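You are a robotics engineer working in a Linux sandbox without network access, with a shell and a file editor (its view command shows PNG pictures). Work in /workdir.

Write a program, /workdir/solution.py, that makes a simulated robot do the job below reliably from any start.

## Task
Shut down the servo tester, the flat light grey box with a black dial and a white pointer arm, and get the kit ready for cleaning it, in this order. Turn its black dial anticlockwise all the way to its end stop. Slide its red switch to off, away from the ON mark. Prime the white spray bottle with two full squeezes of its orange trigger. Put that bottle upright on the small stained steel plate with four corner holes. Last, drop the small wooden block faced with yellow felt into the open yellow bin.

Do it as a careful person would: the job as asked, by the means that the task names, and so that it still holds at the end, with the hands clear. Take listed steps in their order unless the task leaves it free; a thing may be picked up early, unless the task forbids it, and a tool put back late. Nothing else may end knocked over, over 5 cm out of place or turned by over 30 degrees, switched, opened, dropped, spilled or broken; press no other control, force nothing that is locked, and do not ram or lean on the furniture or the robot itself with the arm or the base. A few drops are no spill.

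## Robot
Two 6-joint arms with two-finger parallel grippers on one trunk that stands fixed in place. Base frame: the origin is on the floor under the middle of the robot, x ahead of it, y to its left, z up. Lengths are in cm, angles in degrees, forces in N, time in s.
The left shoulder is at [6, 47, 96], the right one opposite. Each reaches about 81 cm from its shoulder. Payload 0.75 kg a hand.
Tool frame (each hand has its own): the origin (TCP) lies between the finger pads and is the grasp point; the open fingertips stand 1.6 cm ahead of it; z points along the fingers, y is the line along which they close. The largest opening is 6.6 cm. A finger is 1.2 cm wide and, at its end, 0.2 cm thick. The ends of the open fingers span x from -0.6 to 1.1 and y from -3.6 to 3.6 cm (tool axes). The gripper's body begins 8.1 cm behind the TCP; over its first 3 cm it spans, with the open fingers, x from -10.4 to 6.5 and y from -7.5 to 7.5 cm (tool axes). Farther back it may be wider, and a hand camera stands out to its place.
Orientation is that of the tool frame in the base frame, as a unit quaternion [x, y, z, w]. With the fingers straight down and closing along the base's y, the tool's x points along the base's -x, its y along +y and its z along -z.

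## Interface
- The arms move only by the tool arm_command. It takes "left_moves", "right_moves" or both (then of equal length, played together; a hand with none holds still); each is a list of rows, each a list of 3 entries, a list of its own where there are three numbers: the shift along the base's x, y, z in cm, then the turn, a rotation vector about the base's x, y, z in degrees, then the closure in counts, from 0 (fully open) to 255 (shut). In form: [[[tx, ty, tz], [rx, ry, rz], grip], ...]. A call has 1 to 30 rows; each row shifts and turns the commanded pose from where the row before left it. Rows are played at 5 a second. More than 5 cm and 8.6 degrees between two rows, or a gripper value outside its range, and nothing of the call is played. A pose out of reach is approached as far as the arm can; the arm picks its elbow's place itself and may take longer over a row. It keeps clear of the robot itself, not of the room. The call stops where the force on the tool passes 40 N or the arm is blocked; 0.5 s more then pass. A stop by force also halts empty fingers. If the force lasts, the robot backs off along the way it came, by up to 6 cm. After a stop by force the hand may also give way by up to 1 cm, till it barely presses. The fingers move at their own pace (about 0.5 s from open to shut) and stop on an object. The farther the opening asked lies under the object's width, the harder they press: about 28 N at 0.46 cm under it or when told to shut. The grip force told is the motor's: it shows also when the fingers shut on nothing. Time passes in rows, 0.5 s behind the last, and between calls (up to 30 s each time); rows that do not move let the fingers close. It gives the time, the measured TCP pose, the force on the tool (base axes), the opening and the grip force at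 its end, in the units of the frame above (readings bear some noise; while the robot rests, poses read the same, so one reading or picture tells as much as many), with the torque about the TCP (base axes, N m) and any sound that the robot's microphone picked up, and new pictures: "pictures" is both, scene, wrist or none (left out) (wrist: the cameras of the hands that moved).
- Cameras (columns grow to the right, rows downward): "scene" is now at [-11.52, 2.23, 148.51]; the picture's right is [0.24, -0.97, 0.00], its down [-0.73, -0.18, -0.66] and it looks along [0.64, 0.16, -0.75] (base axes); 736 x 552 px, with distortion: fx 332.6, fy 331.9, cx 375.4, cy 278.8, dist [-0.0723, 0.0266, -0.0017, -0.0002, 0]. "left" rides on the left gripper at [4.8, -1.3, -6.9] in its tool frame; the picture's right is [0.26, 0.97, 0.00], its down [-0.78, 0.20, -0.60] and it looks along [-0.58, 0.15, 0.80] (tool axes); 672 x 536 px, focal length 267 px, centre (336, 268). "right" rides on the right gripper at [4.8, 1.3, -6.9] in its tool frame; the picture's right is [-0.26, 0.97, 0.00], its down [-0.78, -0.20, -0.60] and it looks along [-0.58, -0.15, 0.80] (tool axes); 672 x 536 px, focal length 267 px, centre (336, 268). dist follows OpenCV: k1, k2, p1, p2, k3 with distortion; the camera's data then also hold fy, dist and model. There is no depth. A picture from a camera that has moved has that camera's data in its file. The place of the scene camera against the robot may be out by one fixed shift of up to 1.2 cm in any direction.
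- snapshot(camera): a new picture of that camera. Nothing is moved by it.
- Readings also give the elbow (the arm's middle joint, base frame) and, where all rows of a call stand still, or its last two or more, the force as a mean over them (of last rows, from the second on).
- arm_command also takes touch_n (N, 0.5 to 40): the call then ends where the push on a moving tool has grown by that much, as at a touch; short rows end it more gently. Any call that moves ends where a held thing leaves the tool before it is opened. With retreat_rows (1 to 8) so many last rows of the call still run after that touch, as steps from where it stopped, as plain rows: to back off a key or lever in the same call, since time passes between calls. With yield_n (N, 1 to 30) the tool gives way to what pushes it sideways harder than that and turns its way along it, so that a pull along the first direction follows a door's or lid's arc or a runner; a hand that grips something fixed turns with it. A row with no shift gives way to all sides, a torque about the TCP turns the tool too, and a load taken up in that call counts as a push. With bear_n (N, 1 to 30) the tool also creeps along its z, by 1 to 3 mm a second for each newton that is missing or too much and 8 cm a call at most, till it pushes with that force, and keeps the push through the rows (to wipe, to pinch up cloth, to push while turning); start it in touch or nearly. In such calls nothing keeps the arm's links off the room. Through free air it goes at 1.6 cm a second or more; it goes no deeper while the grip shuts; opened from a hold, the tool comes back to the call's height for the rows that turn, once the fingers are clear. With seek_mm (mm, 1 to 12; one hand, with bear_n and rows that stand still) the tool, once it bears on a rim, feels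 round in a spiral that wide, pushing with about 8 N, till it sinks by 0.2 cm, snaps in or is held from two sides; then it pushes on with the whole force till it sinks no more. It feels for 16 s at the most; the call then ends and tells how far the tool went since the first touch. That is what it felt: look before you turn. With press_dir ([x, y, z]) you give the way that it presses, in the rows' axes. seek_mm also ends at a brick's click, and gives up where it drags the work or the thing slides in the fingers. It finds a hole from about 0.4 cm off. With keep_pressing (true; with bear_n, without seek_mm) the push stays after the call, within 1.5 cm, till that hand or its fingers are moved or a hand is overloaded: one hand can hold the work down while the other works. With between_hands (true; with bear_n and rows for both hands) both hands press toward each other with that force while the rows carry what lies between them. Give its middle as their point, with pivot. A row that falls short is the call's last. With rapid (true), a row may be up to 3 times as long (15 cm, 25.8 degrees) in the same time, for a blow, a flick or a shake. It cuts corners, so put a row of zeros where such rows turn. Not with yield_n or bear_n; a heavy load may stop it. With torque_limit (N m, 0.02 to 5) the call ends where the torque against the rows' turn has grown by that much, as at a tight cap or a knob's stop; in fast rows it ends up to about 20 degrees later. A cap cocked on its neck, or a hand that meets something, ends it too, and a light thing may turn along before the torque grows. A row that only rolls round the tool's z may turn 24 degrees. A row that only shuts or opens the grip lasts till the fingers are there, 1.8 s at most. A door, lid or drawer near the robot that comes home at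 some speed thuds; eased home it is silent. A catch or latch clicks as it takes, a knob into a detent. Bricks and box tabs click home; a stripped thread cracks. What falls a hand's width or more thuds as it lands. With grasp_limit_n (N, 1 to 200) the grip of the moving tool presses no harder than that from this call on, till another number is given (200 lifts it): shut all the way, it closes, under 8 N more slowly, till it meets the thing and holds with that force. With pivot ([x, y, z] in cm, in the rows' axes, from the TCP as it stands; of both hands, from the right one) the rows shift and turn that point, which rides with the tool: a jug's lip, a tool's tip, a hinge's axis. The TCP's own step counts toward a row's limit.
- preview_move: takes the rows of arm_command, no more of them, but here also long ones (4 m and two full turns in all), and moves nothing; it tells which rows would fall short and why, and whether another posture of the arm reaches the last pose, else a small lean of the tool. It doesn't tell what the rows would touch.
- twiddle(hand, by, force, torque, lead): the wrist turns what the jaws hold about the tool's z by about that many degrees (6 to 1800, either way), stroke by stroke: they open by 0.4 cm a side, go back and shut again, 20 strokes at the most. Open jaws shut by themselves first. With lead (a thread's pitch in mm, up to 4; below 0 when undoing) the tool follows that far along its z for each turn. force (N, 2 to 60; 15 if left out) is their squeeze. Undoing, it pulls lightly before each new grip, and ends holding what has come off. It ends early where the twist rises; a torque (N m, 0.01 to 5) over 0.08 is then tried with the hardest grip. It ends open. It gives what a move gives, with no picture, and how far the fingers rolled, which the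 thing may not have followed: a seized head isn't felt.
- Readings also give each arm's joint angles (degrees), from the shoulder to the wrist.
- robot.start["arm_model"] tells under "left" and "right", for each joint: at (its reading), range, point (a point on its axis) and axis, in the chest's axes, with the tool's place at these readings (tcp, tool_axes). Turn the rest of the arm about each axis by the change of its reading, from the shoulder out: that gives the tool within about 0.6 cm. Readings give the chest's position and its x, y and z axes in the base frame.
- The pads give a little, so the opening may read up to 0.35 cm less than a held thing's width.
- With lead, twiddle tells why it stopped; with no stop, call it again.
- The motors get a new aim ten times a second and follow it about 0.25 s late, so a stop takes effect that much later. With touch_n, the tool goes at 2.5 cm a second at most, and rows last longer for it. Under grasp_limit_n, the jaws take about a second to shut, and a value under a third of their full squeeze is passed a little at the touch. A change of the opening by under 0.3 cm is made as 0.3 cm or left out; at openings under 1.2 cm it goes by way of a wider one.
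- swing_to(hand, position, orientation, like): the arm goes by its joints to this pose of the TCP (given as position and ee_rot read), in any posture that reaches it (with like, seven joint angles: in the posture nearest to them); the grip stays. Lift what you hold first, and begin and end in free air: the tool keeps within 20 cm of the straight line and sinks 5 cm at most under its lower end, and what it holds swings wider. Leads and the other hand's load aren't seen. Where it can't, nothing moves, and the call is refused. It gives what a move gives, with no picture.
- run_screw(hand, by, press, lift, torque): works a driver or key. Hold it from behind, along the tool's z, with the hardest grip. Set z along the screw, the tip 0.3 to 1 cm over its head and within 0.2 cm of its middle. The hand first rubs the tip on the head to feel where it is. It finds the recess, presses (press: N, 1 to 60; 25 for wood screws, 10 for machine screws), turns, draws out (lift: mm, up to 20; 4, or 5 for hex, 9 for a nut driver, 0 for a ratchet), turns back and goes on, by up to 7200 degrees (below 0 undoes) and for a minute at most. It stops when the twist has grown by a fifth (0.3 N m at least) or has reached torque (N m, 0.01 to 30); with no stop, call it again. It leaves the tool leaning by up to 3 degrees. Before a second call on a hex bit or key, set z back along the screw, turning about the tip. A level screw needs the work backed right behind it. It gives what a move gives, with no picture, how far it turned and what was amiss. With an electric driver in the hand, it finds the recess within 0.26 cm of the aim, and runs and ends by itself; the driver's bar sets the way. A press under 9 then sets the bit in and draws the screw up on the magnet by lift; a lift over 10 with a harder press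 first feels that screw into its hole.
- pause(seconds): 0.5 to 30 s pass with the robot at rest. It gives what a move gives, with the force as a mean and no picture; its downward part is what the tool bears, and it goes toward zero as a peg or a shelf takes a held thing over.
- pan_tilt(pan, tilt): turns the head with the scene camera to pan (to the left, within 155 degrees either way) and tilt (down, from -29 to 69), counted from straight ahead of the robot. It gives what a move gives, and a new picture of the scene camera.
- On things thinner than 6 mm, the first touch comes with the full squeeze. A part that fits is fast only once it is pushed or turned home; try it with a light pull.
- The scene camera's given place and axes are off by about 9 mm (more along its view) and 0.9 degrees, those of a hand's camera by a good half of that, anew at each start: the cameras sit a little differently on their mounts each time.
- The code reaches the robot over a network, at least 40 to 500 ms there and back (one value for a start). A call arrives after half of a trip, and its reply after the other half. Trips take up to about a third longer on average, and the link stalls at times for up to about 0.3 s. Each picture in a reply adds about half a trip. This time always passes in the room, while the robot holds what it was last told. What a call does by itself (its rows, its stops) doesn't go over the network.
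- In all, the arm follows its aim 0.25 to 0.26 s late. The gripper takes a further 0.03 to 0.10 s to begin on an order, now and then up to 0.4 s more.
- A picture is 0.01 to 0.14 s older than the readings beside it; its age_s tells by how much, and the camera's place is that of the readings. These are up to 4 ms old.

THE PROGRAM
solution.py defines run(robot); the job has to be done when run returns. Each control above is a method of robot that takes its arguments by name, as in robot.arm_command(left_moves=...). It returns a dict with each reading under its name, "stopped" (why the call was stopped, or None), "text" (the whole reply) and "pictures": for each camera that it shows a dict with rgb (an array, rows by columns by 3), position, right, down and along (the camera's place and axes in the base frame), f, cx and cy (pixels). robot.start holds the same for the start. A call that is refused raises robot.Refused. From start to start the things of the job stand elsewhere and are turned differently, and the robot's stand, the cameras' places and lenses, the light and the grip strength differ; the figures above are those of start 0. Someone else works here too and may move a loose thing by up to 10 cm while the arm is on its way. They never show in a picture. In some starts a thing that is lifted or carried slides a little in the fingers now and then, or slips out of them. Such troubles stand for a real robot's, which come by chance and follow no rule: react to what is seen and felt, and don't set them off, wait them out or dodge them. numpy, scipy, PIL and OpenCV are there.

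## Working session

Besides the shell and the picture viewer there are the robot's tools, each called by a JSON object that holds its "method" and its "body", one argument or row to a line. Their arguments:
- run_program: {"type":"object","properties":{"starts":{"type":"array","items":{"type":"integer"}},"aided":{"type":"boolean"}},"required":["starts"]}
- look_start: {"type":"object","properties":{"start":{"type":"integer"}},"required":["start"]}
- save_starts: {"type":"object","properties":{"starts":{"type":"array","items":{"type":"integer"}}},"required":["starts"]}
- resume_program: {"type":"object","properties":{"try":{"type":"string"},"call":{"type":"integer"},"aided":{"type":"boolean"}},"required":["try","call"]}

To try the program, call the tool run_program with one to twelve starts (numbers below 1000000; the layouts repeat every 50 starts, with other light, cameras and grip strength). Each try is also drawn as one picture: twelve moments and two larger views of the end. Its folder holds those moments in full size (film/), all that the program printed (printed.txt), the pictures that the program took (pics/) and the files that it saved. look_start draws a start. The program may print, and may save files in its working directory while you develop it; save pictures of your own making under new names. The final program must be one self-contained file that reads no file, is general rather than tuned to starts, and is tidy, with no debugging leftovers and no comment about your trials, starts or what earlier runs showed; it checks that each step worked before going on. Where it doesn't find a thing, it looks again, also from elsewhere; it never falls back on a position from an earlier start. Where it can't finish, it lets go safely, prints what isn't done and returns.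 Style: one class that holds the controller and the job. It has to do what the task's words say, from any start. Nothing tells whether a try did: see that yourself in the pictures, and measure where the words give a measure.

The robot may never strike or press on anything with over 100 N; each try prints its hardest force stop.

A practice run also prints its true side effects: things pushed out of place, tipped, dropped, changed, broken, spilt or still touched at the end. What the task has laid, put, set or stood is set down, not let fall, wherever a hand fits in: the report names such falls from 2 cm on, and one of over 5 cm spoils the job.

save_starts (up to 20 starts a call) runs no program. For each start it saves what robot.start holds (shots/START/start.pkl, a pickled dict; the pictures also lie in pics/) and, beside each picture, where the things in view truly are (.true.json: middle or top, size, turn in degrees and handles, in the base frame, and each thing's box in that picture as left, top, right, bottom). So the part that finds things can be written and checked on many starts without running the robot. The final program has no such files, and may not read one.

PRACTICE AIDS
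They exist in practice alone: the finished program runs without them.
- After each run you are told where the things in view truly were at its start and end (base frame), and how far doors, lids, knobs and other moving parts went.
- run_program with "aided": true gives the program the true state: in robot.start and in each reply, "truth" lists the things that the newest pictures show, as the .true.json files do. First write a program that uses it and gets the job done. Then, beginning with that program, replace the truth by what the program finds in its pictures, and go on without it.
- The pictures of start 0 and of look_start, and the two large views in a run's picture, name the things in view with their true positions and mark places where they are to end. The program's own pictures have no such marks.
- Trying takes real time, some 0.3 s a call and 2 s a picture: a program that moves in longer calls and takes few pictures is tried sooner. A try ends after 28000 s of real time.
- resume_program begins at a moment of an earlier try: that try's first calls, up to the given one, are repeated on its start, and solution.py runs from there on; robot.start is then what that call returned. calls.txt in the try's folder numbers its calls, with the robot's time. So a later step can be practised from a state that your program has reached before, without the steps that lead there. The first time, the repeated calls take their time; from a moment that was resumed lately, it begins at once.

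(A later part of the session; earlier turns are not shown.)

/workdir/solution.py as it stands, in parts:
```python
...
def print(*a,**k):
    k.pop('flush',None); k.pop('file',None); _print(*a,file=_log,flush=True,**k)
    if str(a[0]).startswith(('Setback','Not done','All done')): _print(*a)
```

```bash
cd /workdir && cat > lg.sh <<'E'
#!/bin/bash
# lg.sh run from count
sed -n "/$2/,\$p" runs/$1/log.txt | grep -v "^ *dial_mark\|^ *switch_travel" | head -${3:-30} | sed -e 's/err//g; s/score //; s/ mount / m/; s/  */ /g; s/\[ /[/g; s/ \]/]/g' | cut -c1-${4:-170}
E
./lg.sh 030_start22 "== prime" 52; echo; tail -22 runs/030_start0/log.txt | sed -e 's/err//g; s/  */ /g' | cut -c1-220
```

```text
 65.0 [48] == prime the bottle
 65.0 [49] survey 0.6s bottle 0.60 (0.4 1.6 0.0 y-0 t0) block 1.04 (0.0 1.5 0.0 y1 t0) bin 0.61 (-1.3 1.3 0.0 y-0 t0) tester 0.40 (1.2 1.0 0.0 y2 t0) plate 0.54 (0.1 1.6 
 65.0 [49] plan bottle left flip 1 cost 2.84 heading -9 lean 88 [61. 29. 86. -107. 54. 120.] goal [60. -5.]
 73.7 [55] look bottle 0.59 seen 0.99 (0.5 1.4 0.0 y2 t0) d [-0.12 0.13 0.01 2.3] skew [-0.2 -0.1 -0. 0.3 -0.8 -2.2] m0.90
 76.0 [58] look bottle 0.58 seen 0.99 (0.5 1.2 0.0 y1 t0) d [0.03 0.26 0. -0.55] skew [-0.1 -0.1 -0. 0.6 -0.8 -2.2] m0.90
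 77.5 [60] look bottle 0.42 seen 1.00 (0.5 1.0 0.0 y1 t0) d [-0.02 0.13 0. -0.13] skew [-0.1 -0.1 -0.1 0.8 -0.9 -2.1] m0.90
 83.3 [66] closed in, miss [-0.02 0.01 0.04] [0.1 -0.2 0.]
 85.7 [68] pinch gap 2.73
 [69] MOVED bottle [59.8 -0.8 101.2] > [59.9 -1. 103.2] yaw 1.0 > 2.0 0
 87.1 [69] carried, miss [0.19 -0.19 -0.64] [0.03 0.48 0.17] q [50.3 43.8] F [-7.6, 8.2, -9.5]
 [70] MOVED bottle [59.9 -1. 103.2] > [60. -1.1 104.] yaw 2.0 > 1.0 0
 88.0 [70] carried, miss [0.24 -0.25 0.32] [-0.31 0.18 0.17] q [50.4 42.1] F [-7.9, 10.8, -8.1]
 88.0 [70] lifted 2.8 gap 2.79
 [71] MOVED bottle [60. -1.1 104.] > [58.6 -6.7 103.3] yaw 1.0 > -20.0 3
 91.0 [71] carried, miss [0.21 -0.44 -0.26] [0.13 -0.19 -0.09] q [50.3 43.5] F [8.3, -9.9, -5.8]
 91.0 [72] load 0.42 seen 0.77 [0.26 0.03 0.67 0.81 5.29 -0.07]
 92.7 [73] carried, miss [0.4 -0.66 0.08] [0.02 0.11 -0.32] q [50.2 47.5] F [10.5, -9.7, -4.8]
 93.8 [74] carried, miss [0.39 -0.46 0.32] [-0.27 -0.33 0.18] q [50.1 48.6] F [9.0, -8.0, -3.1]
 [75] MOVED bottle [58.1 -6.4 102.5] > [57.8 -6.2 101.4] yaw -18.0 > -18.0 3
 95.5 [75] slow move miss [-0.09 0.15 -1.04] gap 2.73
 96.5 [77] load 0.41 seen 0.99 [-0.04 -0.13 -0.91 -1.41 -0.01 0.37]
 96.5 [77] ROOM True 3s
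 96.5 [77] -> False
107.8 [85] == prime the bottle
107.8 [86] survey 0.6s bottle 0.58 (1.1 0.9 0.0 y-1 t0) block 1.05 (0.1 1.0 0.0 y1 t0) bin 0.61 (-1.2 0.8 0.0 y-1 t0) tester 0.47 (1.3 0.5 0.0 y2 t0) plate 0.63 (0.1 1.0 
107.8 [86] plan bottle right flip 1 cost 0.22 heading 71 lean 88 [16. 22. 97. 107. 59. -123.] goal 
114.0 [91] look bottle 0.60 seen 0.88 (-0.1 1.4 -0.0 y1 t0) d [1.29 -0.08 -0.01 1.81] skew [-0.3 -0.8 -0. 1.8 -0.6 3.6] m0.89
116.6 [94] look bottle 0.54 seen 0.97 (0.0 1.3 -0.0 y1 t0) d [-0.1 0.09 0.01 0.5] skew [-0.3 -0.8 0. 1.8 -0.8 3.8] m0.89
118.2 [96] look bottle 0.52 seen 0.94 (0.1 1.2 -0.0 y2 t0) d [-0.15 0.02 -0. 0.66] skew [-0.4 -0.8 0.1 2. -1. 4.] m0.89
120.7 [98] closed in, miss [-0.02 -0.02 0.12] [-0.1 0.1 -0.1]
 [99] heard : click
122.3 [99] squeeze gap 4.49
123.7 [100] squeeze gap 6.6
 [102] heard : click
126.7 [102] squeeze gap 4.47
128.1 [103] squeeze gap 6.58
129.0 [104] -> True
 [105] MOVED bottle [56.3 -6. 101.6] > [55.1 -5.7 101.3] yaw -18.0 > -19.0 1
 [107] MOVED bottle [55.2 -5.6 101.2] > [53.3 -13.7 100.2] yaw -19.0 > -23.0 40
 [108] MOVED bottle [53.3 -13.7 100.2] > [44.8 -27.2 102.3] yaw -23.0 > -21.0 13
 [109] MOVED bottle [44.8 -27.2 102.3] > [27.1 -27.8 2.6] yaw -21.0 > -142.0 96
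 [109] heard : thud, thud, thud
137.4 [110] == put the bottle on the plate
168.9 [133] survey 9.1s bottle 0.00 (31.7 23.3 -0.0 y127 t0) block 1.02 (-0.9 1.3 0.0 y1 t0) bin 0.57 (-2.2 1.1 0.0 y-1 t0) tester 0.49 (0.3 0.8 0.0 y2 t0) plate 0.59 (-1
Setback (put the bottle on the plate): the bottle is not to be seen
168.9 [133] == put the bottle on the plate
203.3 [157] survey 8.2s bottle 0.00 (31.7 23.3 -0.0 y127 t0) block 1.02 (-0.9 1.3 0.0 y2 t0) bin 0.58 (-2.1 1.0 0.0 y-2 t0) tester 0.45 (0.3 0.8 0.0 y1 t0) plate 0.71 (-1
Setback (put the bottle on the plate): the bottle is not to be seen
203.3 [157] == put the bottle on the plate
235.3 [181] survey 6.4s bottle 0.00 (31.7 23.3 -0.0 y127 t0) block 0.97 (-0.9 1.4 0.0 y1 t0) bin 0.59 (-2.2 1.1 0.0 y-2 t0) tester 0.41 (0.3 0.8 0.0 y2 t0) plate 0.48 (-0
Setback (put the bottle on the plate): the bottle is not to be seen
235.3 [181] == put the bottle on the plate

200.3 [176] pinch gap 4.42
 [177] MOVED block [38.6 18.2 91.9] > [38.5 18.2 94.1] yaw -8.0 > -8.0 0
201.9 [177] carried, miss [-0.1 -0.03 -0.25] [0.14 0.58 0.01] q [11.1 96.7] F [0.7, -1.5, -9.6]
201.9 [177] lifted 2.3 gap 4.42
 [178] MOVED block [38.5 18.2 94.1] > [ 40.7 34.1 100.7] yaw -8.0 > 1.0 0
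205.9 [178] carried, miss [-0.12 -0.01 0.03] [ 0.1 -0.31 -0.38] q [ -4.7 103.9] F [1.9, -1.8, -10.1]
205.9 [179] load score 0.64 seen 0.82 [ 0. 0.08 -0.21 0.04 2.82 -0.34]
205.9 [180] look bin score 0.80 seen 0.50 (0.9 0.4 -0.0 y2 t0) d [-0.33 -0.17 -0.01 1.99] skew [-0.7 0.5 -0.2 -1.1 -1.8 1.5] mount 0.95
 [181] MOVED block [ 40.7 34.1 100.7] > [40.7 33.8 97.8] yaw 1.0 > 4.0 3
207.7 [181] carried, miss [0.04 0.03 0.12] [-0.02 -0.15 0.36] q [ -4.8 110.1] F [-0.5, 0.5, 6.0]
207.7 [182] look bin score 0.76 seen 0.46 (0.5 0.4 -0.0 y2 t0) d [-0.34 0.11 -0. 0.02] skew [-0.6 0.5 -0.1 -1.2 -1.2 1.6] mount 0.95
 [183] MOVED block [40.7 33.8 97.8] > [40.5 33.8 95.1] yaw 4.0 > 4.0 3
209.1 [183] carried, miss [ 0.1 -0.03 -0.12] [-0. 0.34 -0.01] q [ -3.6 114.1] F [0.7, -0.6, 7.1]
 [184] MOVED block [40.5 33.8 95.1] > [40.5 33.8 92.2] yaw 4.0 > 4.0 0
212.4 [187] look bin score 0.81 seen 0.99 (0.6 0.5 -0.0 y2 t0) d [ 0.05 -0.02 0. -0.12] skew [-0.6 0.5 -0.1 -1.3 -1.2 1.7] mount 0.95
 bin_filled True
212.4 [187] -> True
217.5 [190] == see that the bottle still stands on the plate
217.5 [191] survey 2.0s bottle 0.57 (0.5 -0.2 0.5 y-1 t0) block 0.00 - bin 0.22 (-0.0 0.1 0.0 y1 t0) tester 0.45 (-0.2 -0.9 0.0 y-1 t0) plate 0.50 (0.1 -0.0 0.0 y-1 t0)
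217.5 [191] -> True
All done.
cpu 25 s
```

```bash
cd /workdir && sed -n '96,111p' runs/030_start22/calls.txt; ls runs/030_start22 runs/030_start22/pics | head -40 | tr '\n' ' '; grep -n -B12 -A8 STOPPED runs/030_start0/log.txt | sed -e 's/err//g; s/  */ /g' | cut -c1-250; rm -f m.png; cat mont.py | head -20
```

```text
96 118.3 s snapshot
97 119.6 s arm_command
98 120.7 s arm_command
99 122.3 s arm_command
100 123.7 s arm_command
101 124.5 s arm_command
102 126.7 s arm_command
103 128.1 s arm_command
104 129.0 s arm_command
105 129.8 s arm_command
106 130.6 s arm_command
107 133.0 s arm_command
108 134.5 s swing_to
109 136.1 s swing_to
110 137.4 s swing_to
111 137.5 s snapshot
runs/030_start22: calls.txt film film.png log.txt looks.png pics printed.txt solution.py  runs/030_start22/pics: 000_left.json 000_left.png 000_right.json 000_right.png 000_scene.json 000_scene.png 005_scene.json 005_scene.png 006_scene.json 006_scene.png 011_right.json 011_right.png 015_right.json 015_right.png 017_right.json 017_right.png 028_right.json 028_right.png 033_scene.json 033_scene.png 037_right.json 037_right.png 041_right.json 041_right.png 043_right.json 043_right.png 054_right.json 054_right.png 059_scene.json 66-139.2 [116] -> True
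67-139.2 [116] == drop the block into the bin
68-139.2 [117] survey 0.5s bottle 0.62 (0.7 0.1 0.5 y-1 t0) block 0.79 (0.4 0.4 0.0 y-0 t0) bin 0.77 (0.1 0.3 0.0 y1 t0) tester 0.45 (-0.0 -0.6 0.0 y-1 t0) plate 0.52 (0.2 0.4 0.0 y-1 t0)
69-139.2 [118] survey 0.4s bottle 0.58 (0.7 0.1 0.5 y-1 t0) block 0.77 (0.4 0.4 0.0 y-1 t0) bin 0.77 (0.1 0.3 0.0 y1 t0) tester 0.47 (0.0 -0.5 0.0 y-0 t0) plate 0.56 (0.2 0.4 0.0 y-1 t0)
70-139.2 [118] plan block left flip 1 cost 0.42 heading 171 lean 0 [ 41. 15. 72. 0. 93. -147.] goal [40. 34.]
71-147.5 [124] look block score 0.83 seen 1.00 (0.6 0.1 -0.0 y2 t0) d [ 0.28 -0.26 -0.01 2.66] skew [ 0.7 -0.4 -0.1 1.1 2.1 0.5] mount 0.95
72-150.7 [128] look block score 0.80 seen 1.00 (0.7 0.2 -0.0 y2 t0) d [ 0.06 0.09 -0. -0.25] skew [ 0.9 -0.4 -0.1 1.2 2.7 1. ] mount 0.95
73-153.0 [131] look block score 0.68 seen 1.00 (0.7 0.3 -0.0 y2 t0) d [0. 0.15 0. 0.34] skew [ 1.1 -0.6 -0.1 1.7 3. 1. ] mount 0.95
74-157.9 [136] closed in, miss [-0.05 0.09 -0.05] [ 0.1 -0. 0.1]
75-160.6 [138] pinch gap 4.42
76-162.0 [139] carried, miss [ 0.01 0.07 -0.04] [ 0.12 -0.12 0.23] q [17.3 86.7] F [0.8, -1.2, -8.2]
77-162.0 [139] lifted 2.5 gap 3.5
78: [140] STOPPED stopped in row 1 (left hand): the held thing left the tool; the commanded pose is now the measured one [([37.9, 17.85, 95.83], [6.8, -5.8, 4.7], [41.0, 17.1, 0.0, 86.6, 3.1, 77.5, -144.5])]
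79-Setback (drop the block into the bin): stopped in row 1 (left hand): the held thing left the tool; the commanded pose is now the measured one
80-172.0 [146] == drop the block into the bin
81-172.0 [147] survey 0.4s bottle 0.50 (1.0 0.1 0.5 y-1 t0) block 0.79 (0.8 0.4 0.0 y-0 t0) bin 0.73 (0.4 0.2 0.0 y1 t0) tester 0.42 (0.3 -0.6 0.0 y-0 t0) plate 0.59 (0.6 0.3 0.0 y-1 t0)
82-172.0 [147] plan bin left flip 1 cost 0.00 heading 125 lean 0 [ 20. 2. 86. -0. 93. 145.] goal 
83-178.9 [153] look bin score 0.74 seen 1.00 (0.6 0.7 -0.0 y3 t0) d [ 0.21 0.45 -0.01 1.78] skew [-0.2 -0.8 -0.1 2.4 -0.6 0.3] mount 0.95
84-181.7 [156] look bin score 0.75 seen 1.00 (0.4 0.7 -0.0 y3 t0) d [-0.2 0.05 -0. 0.14] skew [-0.2 -0.8 -0.2 2.2 -0.9 0.5] mount 0.95
85- bin_filled False
86-181.7 [157] survey 0.6s bottle 0.70 (1.0 0.6 0.5 y-1 t0) block 0.74 (0.7 0.8 0.0 y-0 t0) bin 0.83 (0.9 1.2 0.0 y0 t0) tester 0.42 (0.3 -0.1 0.0 y-1 t0) plate 0.53 (0.5 0.8 0.0 y-1 t0)
import sys,cv2,numpy as np
out=sys.argv[1]; cols=int(sys.argv[2]); sc=float(sys.argv[3]); fs=sys.argv[4:]
ims=[cv2.imread(f) for f in fs]
ims=[cv2.resize(i,None,fx=sc,fy=sc,interpolation=cv2.INTER_AREA if sc<1 else cv2.INTER_CUBIC) for i in ims]
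h=max(i.shape[0] for i in ims); w=max(i.shape[1] for i in ims)
rows=(len(ims)+cols-1)//cols
M=np.zeros((rows*h,cols*w,3),np.uint8)
for k,i in enumerate(ims):
    r,c=divmod(k,cols); M[r*h:r*h+i.shape[0],c*w:c*w+i.shape[1]]=i
    cv2.putText(M,'/'.join(fs[k].replace('/pics','').split('/')[-2:])[:40],(c*w+3,r*h+14),0,0.45,(0,255,255),1)
cv2.imwrite(out,M)
```

```bash
cd /workdir && ls runs/030_start22/film; ls runs/030_start22/pics/*.png | sed 's/.*\///' | sed -n 12,24p | tr '\n' ' '; python - <<'E'
import cv2
im=cv2.imread('runs/030_start22/looks.png'); print(im.shape)
cv2.imwrite('m.png',im[300:900])
E
```

```text
00_0s.png
01_76s.png
02_166s.png
03_241s.png
04_301s.png
05_351s.png
06_427s.png
07_455s.png
08_463s.png
09_509s.png
10_539s.png
11_581s.png
041_right.png 043_right.png 054_right.png 059_scene.png 066_left.png 070_left.png 072_left.png 086_left.png 092_left.png 103_scene.png 109_right.png 112_right.png 114_right.png (1200, 1800, 3)
```

View /workdir/m.png

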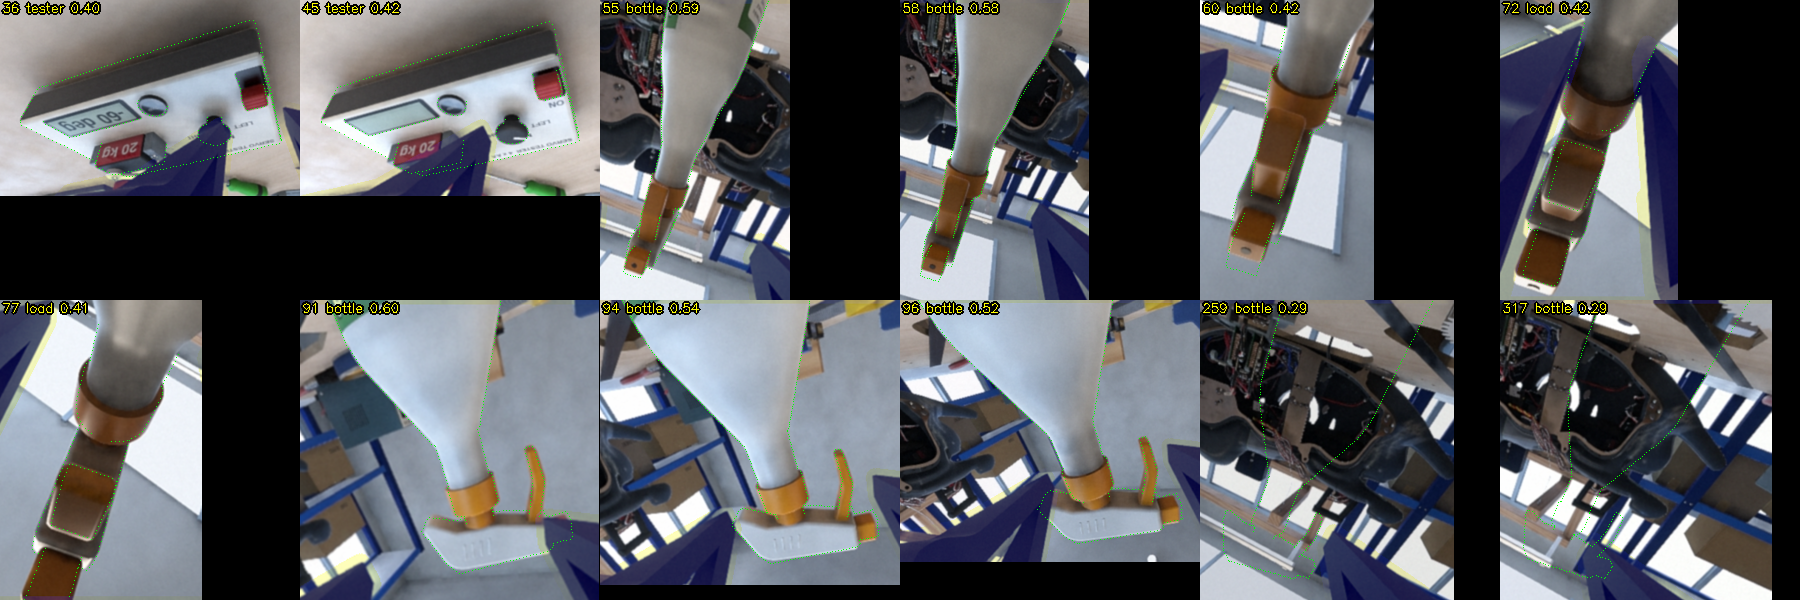

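```bash
cd /workdir && cat > solution.py <<'E'
def run(robot):
    r = robot.snapshot(camera='right'); robot.snapshot(camera='scene')
    print(r['right_position'], r['right_ee_rot'], r['right_finger_gap'], r['right_force'])
    for t in r['truth']:
        if 'bottle' in t['name']: print(t)
E
```

```text
(no output)
```

{"method": "resume_program", "body": {
  "try": "030_start22",
  "call": 104,
  "aided": true
}}

```text
start 22: the program crashed; ended at 129 s after 2 calls; force stops 0; side effects: spray trigger is still touched; picture: runs/031_start22/film.png
truly, at the start (base frame, cm): servo dial middle [57.4, -26.1, 94.3], turned to 80.0 degrees (shut 0.0, open 120.0); servo tester switch middle [55.6, -22.6, 93.8], slid to 1.0 (shut 0.0, open 1.0); flux remover bottle trigger middle [56.7, -0.9, 108.0], turned to -0.0 degrees (shut 0.0, open 20.0); flux remover bottle middle [59.8, -0.8, 101.2], turned 1.0 degrees; steel plate middle [62.0, 12.0, 90.2], turned -90.0 degrees; felt block middle [49.4, 12.1, 91.8], turned 91.0 degrees; parts bin middle [54.1, 35.2, 92.6], turned 46.0 degrees; wire brush middle [51.5, -82.0, 92.0], turned -88.0 degrees
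truly, at the end (base frame, cm): servo dial middle [58.6, -26.6, 94.3], turned to 0.0 degrees (shut 0.0, open 120.0); servo tester switch middle [55.6, -23.3, 93.8], slid to -0.0 (shut 0.0, open 1.0); flux remover bottle trigger middle [54.0, -5.2, 108.6], turned to -0.0 degrees (shut 0.0, open 20.0); flux remover bottle middle [56.3, -6.0, 101.6], turned -18.0 degrees; steel plate middle [62.0, 12.0, 90.2], turned -90.0 degrees; felt block middle [49.4, 12.1, 91.8], turned 91.0 degrees; parts bin middle [54.1, 35.2, 92.6], turned 46.0 degrees; sweep key middle [56.0, -29.9, 93.4], slid to -0.0 (shut 0.0, open 0.2); servo tester middle [59.5, -30.5, 92.7], turned -86.0 degrees; screwdriver middle [80.6, -12.3, 90.6], turned -119.0 degrees; screwdriver middle [77.3, -29.8, 91.0], turned -145.0 degrees; drive gear middle [75.5, 20.0, 90.7], turned -90.0 degrees; vice screw bar middle [38.6, 77.0, 94.6], turned to 0.0 degrees (shut 0.0, open 200.0); vice jaw middle [46.1, 77.0, 97.0], slid to 0.0 (shut 0.0, open 8.0); sanding block middle [54.0, 56.0, 91.5], turned -85.0 degrees; right board plug middle [93.7, -13.8, 100.1], turned -90.0 degrees
truly, parts that move: servo dial turns from 0 (shut) to 120 (open) degrees: 80 at the start, 0 to 80 on the way, 0 at the end; servo tester switch slides from 0 (shut) to 10 (open) mm: 10 at the start, -0 to 10 on the way, -0 at the end; flux remover bottle trigger turns from 0 (shut) to 20 (open) degrees: -0 at the start, -0 to 20 on the way, -0 at the end; servo horn turns from -70 (shut) to 70 (open) degrees: 20 at the start, -60 to 20 on the way, -60 at the end; sweep key slides from 0 (shut) to 2 (open) mm: -0 at the start, -0 to -0 on the way, -0 at the end; vice screw bar turns from 0 (shut) to 200 (open) degrees: 0 at the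 start, 0 to 0 on the way, 0 at the end; vice jaw slides from 0 (shut) to 80 (open) mm: 0 at the start, 0 to 0 on the way, 0 at the end; test key slides from 0 (shut) to 2 (open) mm: -0 at the start, -0 to -0 on the way, -0 at the end
Traceback (most recent call last):
  File "solution.py", line 3, in run
    print(r['right_position'], r['right_ee_rot'], r['right_finger_gap'], r['right_force'])
          ~^^^^^^^^^^^^^^^^^^
KeyError: 'right_position'
```

```bash
cd /workdir && rm -f m.png; python mont.py m.png 3 0.9 runs/030_start22/pics/114_right.png $(ls runs/031_start22/pics/*right.png | tail -1) $(ls runs/031_start22/pics/*scene.png | tail -1); ls runs/031_start22/film runs/031_start22/pics
```

```text
runs/031_start22/film:
00_0s.png
01_12s.png
02_23s.png
03_43s.png
04_53s.png
05_64s.png
06_75s.png
07_86s.png
08_96s.png
09_114s.png
10_128s.png
11_129s.png

runs/031_start22/pics:
128_right.json
128_right.png
129_scene.json
129_scene.png
```

View /workdir/m.png

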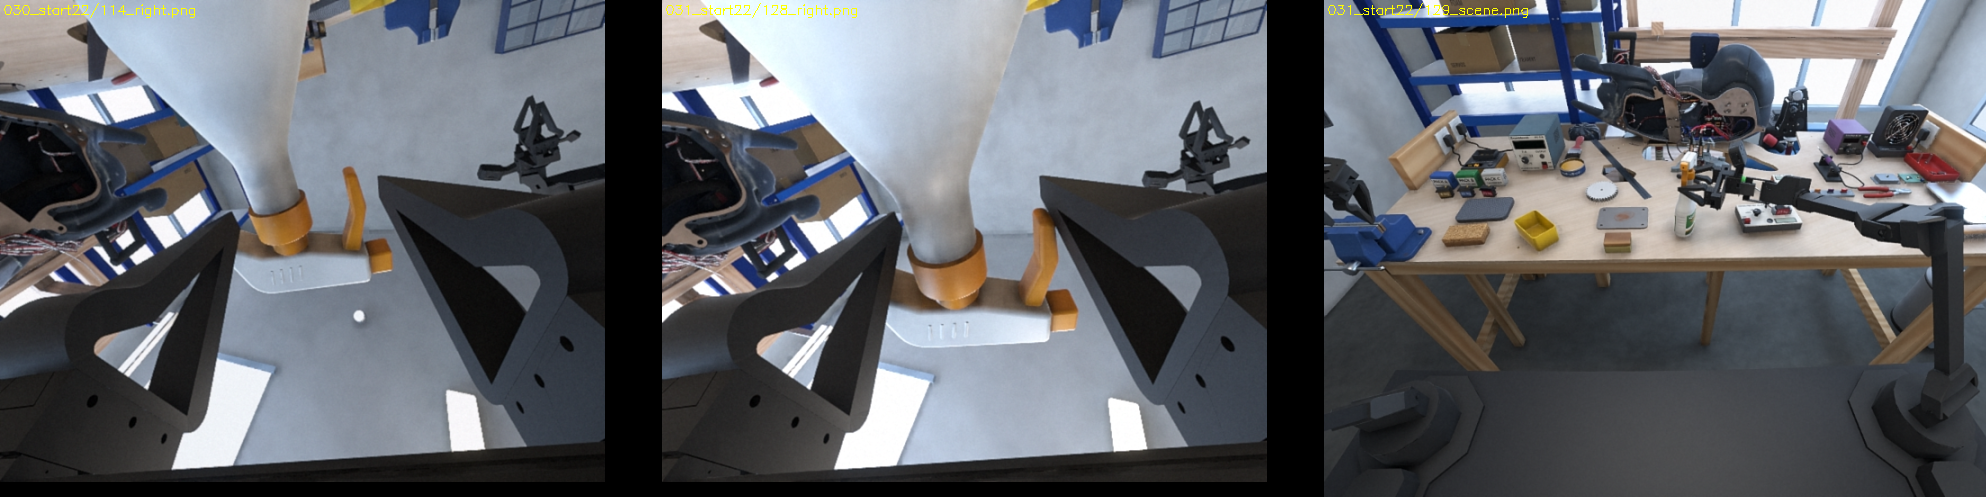

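```bash
cd /workdir && grep -n "plan \|Setback\|ROOM\|== \|carried\|MOVED" runs/030_start24/log.txt | sed -e 's/err//g; s/  */ /g; s/\[ /[/g' | grep -v "MOVED\|carried" | cut -c1-150 | sed -n '5,60p'; ./lg.sh 030_start24 "== put" 24
```

```text
28: 81.1 [50] == slide the switch to off
30: 81.1 [51] plan tester right flip 1 cost 0.54 heading 11 lean 24 [18. 16. 72. -3. 69. 7.] goal [64. -38.]
42:114.7 [73] == prime the bottle
44:114.7 [74] plan bottle right flip 1 cost 0.94 heading 8 lean 88 [42. 25. 92. -121. 41. 130.] goal 
56:152.2 [104] == put the bottle on the plate
58:152.2 [105] plan bottle right flip -1 cost 3.00 heading 7 lean 88 [43. 25. 93. 59. -43. -49.] goal [57. -8.]
70:Setback (put the bottle on the plate): no way to carry it there
77:197.3 [133] == put the bottle on the plate
79:197.3 [134] plan bottle right flip -1 cost 3.28 heading 7 lean 88 [44. 25. 92. 61. -44. -50.] goal [57. -10.]
91:Setback (put the bottle on the plate): no way to carry it there
98:236.3 [159] == put the bottle on the plate
100:236.3 [160] ROOM False 15s
101:Setback (put the bottle on the plate): no hand gets at it
102:236.3 [160] == put the bottle on the plate
104:236.3 [161] ROOM False 15s
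105:Setback (put the bottle on the plate): no hand gets at it
106:236.3 [161] == put the bottle on the plate
108:236.3 [162] plan bottle right flip -1 cost 7.05 heading 8 lean 88 [43. 25. 93. 58. -42. -49.] goal [58. -8.]
120:Setback (put the bottle on the plate): no way to carry it there
126:316.2 [195] == put the bottle on the plate
128:316.2 [196] plan bottle right flip -1 cost 5.46 heading 8 lean 88 [44. 26. 92. 60. -43. -50.] goal [56. -10.]
140:Setback (put the bottle on the plate): no way to carry it there
147:363.4 [230] == put the bottle on the plate
149:363.4 [231] plan bottle right flip 1 cost 2.62 heading 7 lean 88 [44. 27. 90. -118. 44. 128.] goal [57. -10.]
169:399.3 [258] ROOM True 3s
171:412.2 [267] == put the bottle on the plate
173:412.2 [268] plan bottle right flip -1 cost 4.85 heading 73 lean 88 [9. 21. 100. -78. -67. 57.] goal [54. 13.]
193:453.9 [293] ROOM True 9s
195:464.7 [299] == put the bottle on the plate
197:464.7 [300] plan block right flip -1 cost 4.73 heading 66 lean 56 [31. 22. 88. -122. -35. 105.] goal [56. -5.]
215:515.2 [324] ROOM True 21s
217:524.4 [329] == put the bottle on the plate
219:524.4 [330] ROOM False 13s
220:524.4 [330] plan bottle left flip -1 cost 1.29 heading -44 lean 88 [20. 1. 130. -36. -44. 26.] goal [67. 5.]
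240:580.1 [360] == put the bottle on the plate
242:580.1 [361] ROOM False 10s
243:580.1 [361] plan block left flip 1 cost 6.03 heading -66 lean 56 [34. 27. 80. 53. 34. -67.] goal [57. 19.]
262:637.6 [387] ROOM True 12s
264:644.1 [391] == put the bottle on the plate
266:644.1 [392] plan bottle left flip 1 cost 2.58 heading -44 lean 88 [25. 24. 93. 140. 32. -145.] goal [57. -4.]
284:676.1 [415] ROOM True 3s
152.2 [104] == put the bottle on the plate
152.2 [105] survey 1.1s bottle 0.59 (1.1 -0.6 0.0 y-6 t0) block 0.61 (0.1 0.3 0.0 y-1 t0) bin 0.97 (0.9 1.6 0.0 y-1 t0) tester 0.44 (-0.5 -0.8 0.0 y-1 t0) plate 0.38 (1.0
152.2 [105] plan bottle right flip -1 cost 3.00 heading 7 lean 88 [43. 25. 93. 59. -43. -49.] goal [57. -8.]
164.3 [110] look bottle 0.57 seen 0.99 (0.6 -0.1 -0.0 y-8 t0) d [-0.48 -0.4 -0. -2.83] skew [-0.5 -0.2 0.1 0.2 -1.2 -1.2] m0.87
167.7 [113] look bottle 0.59 seen 0.83 (0.6 -0.1 -0.0 y-8 t0) d [-0.05 0.02 -0. 0.19] skew [-0.5 -0.2 0. 0.1 -1.1 -1.5] m0.87
169.5 [115] look bottle 0.59 seen 0.75 (0.7 -0.1 -0.0 y-8 t0) d [0.03 0.04 -0. 0.11] skew [-0.5 -0.2 -0. 0.2 -0.8 -1.6] m0.87
173.3 [118] closed in, miss [0.04 -0.02 -0.06] [0.5 0.3 0.]
175.7 [120] pinch gap 2.56
 [121] MOVED bottle [69.5 -12.4 101.2] > [69.9 -12.2 103.7] yaw 103.0 > 103.0 1
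177.2 [121] carried, miss [0.4 0.3 0.05] [0.31 0.26 -0.16] q [47.1 49.7] F [-16.1, -11.2, -8.4]
177.2 [121] lifted 2.5 gap 2.56
 [122] MOVED bottle [69.9 -12.2 103.7] > [70. -12.1 105.] yaw 103.0 > 103.0 1
178.8 [122] carried, miss [0.14 0.06 0.07] [0.26 -0.31 -0.09] q [47.2 47.2] F [-16.8, -12.1, -7.8]
178.8 [122] lifted 3.9 gap 2.56
Setback (put the bottle on the plate): no way to carry it there
178.8 [122] lifted 3.9 gap 2.56
 [123] MOVED bottle [70. -12.1 105.] > [69.9 -12.1 103.7] yaw 103.0 > 103.0 1
181.5 [123] carried, miss [0.4 0.34 0.06] [0.4 0.1 0.08] q [47.1 49.8] F [10.1, 7.9, -2.2]
 [124] MOVED bottle [69.9 -12.1 103.7] > [69.5 -12.5 101.2] yaw 103.0 > 103.0 0
183.8 [124] slow move miss [0. 0.08 -0.63] gap 2.56
185.7 [126] load 0.34 seen 0.61 [-0.31 -0.01 -0.34 2.86 -1.58 -2.01]
197.3 [133] == put the bottle on the plate
197.3 [134] survey 0.9s bottle 0.54 (0.6 -0.1 0.0 y-6 t0) block 0.60 (-0.3 0.8 0.0 y-1 t0) bin 0.99 (0.5 2.0 0.0 y-1 t0) tester 0.38 (-1.0 -0.3 0.0 y-1 t0) plate 0.36 (0.
197.3 [134] plan bottle right flip -1 cost 3.28 heading 7 lean 88 [44. 25. 92. 61. -44. -50.] goal [57. -10.]
```

```bash
cd /workdir && sed -n '218,242p' runs/030_start24/log.txt | sed -e 's/err//g; s/score //; s/  */ /g; s/\[ /[/g' | cut -c1-200; cat dev/t_plan.py
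```

```text
524.4 [330] survey 0.9s bottle 0.61 (1.7 0.6 0.0 y3 t0) block 0.58 (0.9 0.0 0.0 y3 t0) bin 0.96 (1.9 1.5 0.0 y-1 t0) tester 0.51 (0.4 -0.9 0.0 y-1 t0) plate 0.41 (1.9 0.8 0.0 y-2 t0)
524.4 [330] ROOM False 13s
524.4 [330] plan bottle left flip -1 cost 1.29 heading -44 lean 88 [20. 1. 130. -36. -44. 26.] goal [67. 5.]
545.8 [335] look bottle 0.61 seen 0.99 (2.0 1.7 0.0 y1 t0) d [-1.16 -0.35 0.01 -2.38] skew [0. -0.5 0.1 0.8 -0.4 1.3] mount 0.90
548.8 [338] look bottle 0.62 seen 0.81 (1.8 1.6 0.0 y-0 t0) d [0.17 -0.06 0.01 -0.78] skew [0.2 -0.4 0.1 0.9 -0.5 1.4] mount 0.90
550.6 [340] look bottle 0.59 seen 0.76 (1.7 1.5 0.0 y-0 t0) d [0.13 -0.07 -0.01 0.08] skew [0.1 -0.5 0.2 1.2 -0.4 1.6] mount 0.90
554.3 [343] closed in, miss [-0.06 0.08 -0.04] [-0.1 0.3 0. ]
556.6 [345] pinch gap 2.56
 [346] MOVED bottle [54.5 13.4 101.3] > [56.1 12.9 103.9] yaw 58.0 > 59.0 1
558.2 [346] carried, miss [1.49 -0.6 0.14] [0.19 -0.17 0.1 ] q [18.7 98.1] F [-9.2, 4.5, -9.1]
558.2 [346] lifted 2.6 gap 2.56
 [347] MOVED bottle [56.1 12.9 103.9] > [65.9 4.3 106.3] yaw 59.0 > 85.0 3
562.2 [347] carried, miss [-0.35 -0.05 1.45] [-1.25 -0.88 -0.25] q [40.4 58.6] F [-17.2, 12.3, -1.7]
562.2 [348] load 0.24 seen 0.26 [-0.05 0.02 -0.02 -0.02 1.23 -0.13]
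 [349] MOVED bottle [65.9 4.3 106.3] > [66.2 4.5 103.7] yaw 85.0 > 85.0 1
564.2 [349] carried, miss [0.04 0.09 -0.46] [0.35 0.45 0.02] q [42. 59.5] F [-4.4, 3.0, -0.2]
565.2 [350] carried, miss [0. -0.04 0.14] [-0.45 -0.21 0.05] q [42.3 59.6] F [2.7, -0.6, 1.4]
 [351] MOVED bottle [66.2 4.3 103.7] > [66.2 4.2 101.8] yaw 85.0 > 84.0 1
566.7 [351] slow move miss [-0.07 0.02 -0. ] gap 2.56
567.8 [352] slow move miss [-0.05 -0.08 -0.6 ] gap 2.56
569.8 [354] load 0.34 seen 0.62 [0.08 0.24 0.55 0.51 0.68 -0.29]
569.8 [354] -> False
580.1 [360] == put the bottle on the plate
580.1 [361] survey 1.6s bottle 0.56 (2.2 1.1 0.5 y4 t0) block 0.54 (0.9 1.0 0.0 y-0 t0) bin 0.91 (1.8 2.4 0.0 y-1 t0) tester 0.39 (0.4 0.1 0.0 y-1 t0) plate 0.46 (1.5 1.7 0.0 y2 t0)
580.1 [361] ROOM False 10s
import sys; sys.path.insert(0,'/workdir/dev')
from lib import *
exec(source('a_base','b_arm','c_job')+'\n'+source('d_steps'))
G=globals()
class Off(Job):
    def __init__(s,n,seed):
        st=pickle.load(open(f'shots/{n}/start.pkl','rb'))
        s.calibrate=lambda *a:None
        super().__init__(Record(start=st)); th=truth(n); s.rng=np.random.default_rng(seed)
        for t in s.things: t.pose=true_pose(G,th,t.name); t.merit=1
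        s.seed=seed; s.out=[]
    def jog(s,t):
        for _ in range(100 if s.seed else 0):
            old=t.pose; t.pose=shift(*s.rng.uniform(-7,7,2))@old@turn('z',s.rng.uniform(-20,20))
            c=np.insert(apply(t.pose,np.vstack([p.points for p in t.parts])),3,1,axis=1)
            if t.pose[0,3]>s.tester.pose[0,3]-9 and distance(c,[o for o in s.things if o is not t])>0: break
            t.pose=old
    def is_bare(s,p):
        t=s.tester.pose[:3,3]
        return (p[...,0]>t[0]-13)&(p[...,0]<t[0]+11)&(p[...,1]>t[1])&(p[...,1]<t[1]+78)
    def transfer(s,plan):
        a=plan.thing.pose[:2,3]; plan.thing.pose=plan.stations[-1]
        s.out.append('{%s %s %.1f h%.0f %.0f,%.0f>%.0f,%.0f}'%(plan.thing.name,plan.hand.name[0],plan.cost,wrap(bearing(plan.grasp[:2,1])-90,180),*a,*plan.thing.pose[:2,3]))
    def go(s):
        for name,planner,movers in (('dial',s.plan_dial,[s.bottle]),('sw',s.plan_switch,[s.bottle]),('trig',s.plan_trigger,[s.bottle]),
             ('plate',s.plan_placing,[s.bottle,s.block]),('bin',s.plan_drop,[s.block])):
            if name=='trig': s.jog(s.bottle)
            if name=='bin': s.jog(s.block)
            s.make_room(planner,*movers); p=planner()
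            if not p: s.out.append(name+' FAIL'); continue
            if name=='plate':
                if s.make_room(lambda:s.suppose(s.bottle,p.stations[-1],s.plan_drop),s.block): p=planner()
                s.bottle.pose=p.stations[-1]
            s.out.append('%s %s %.1f'%(name,p.hand.name[0],p.cost))
        return ' '.join(s.out)
if __name__=='__main__':
    seed=int(sys.argv[1])
    for n in [int(a) for a in sys.argv[2:]] or range(30):
        t=time.time(); print(n,Off(n,seed*100+n if seed else 0).go(),'%.0fs'%(time.time()-t),flush=True)
```

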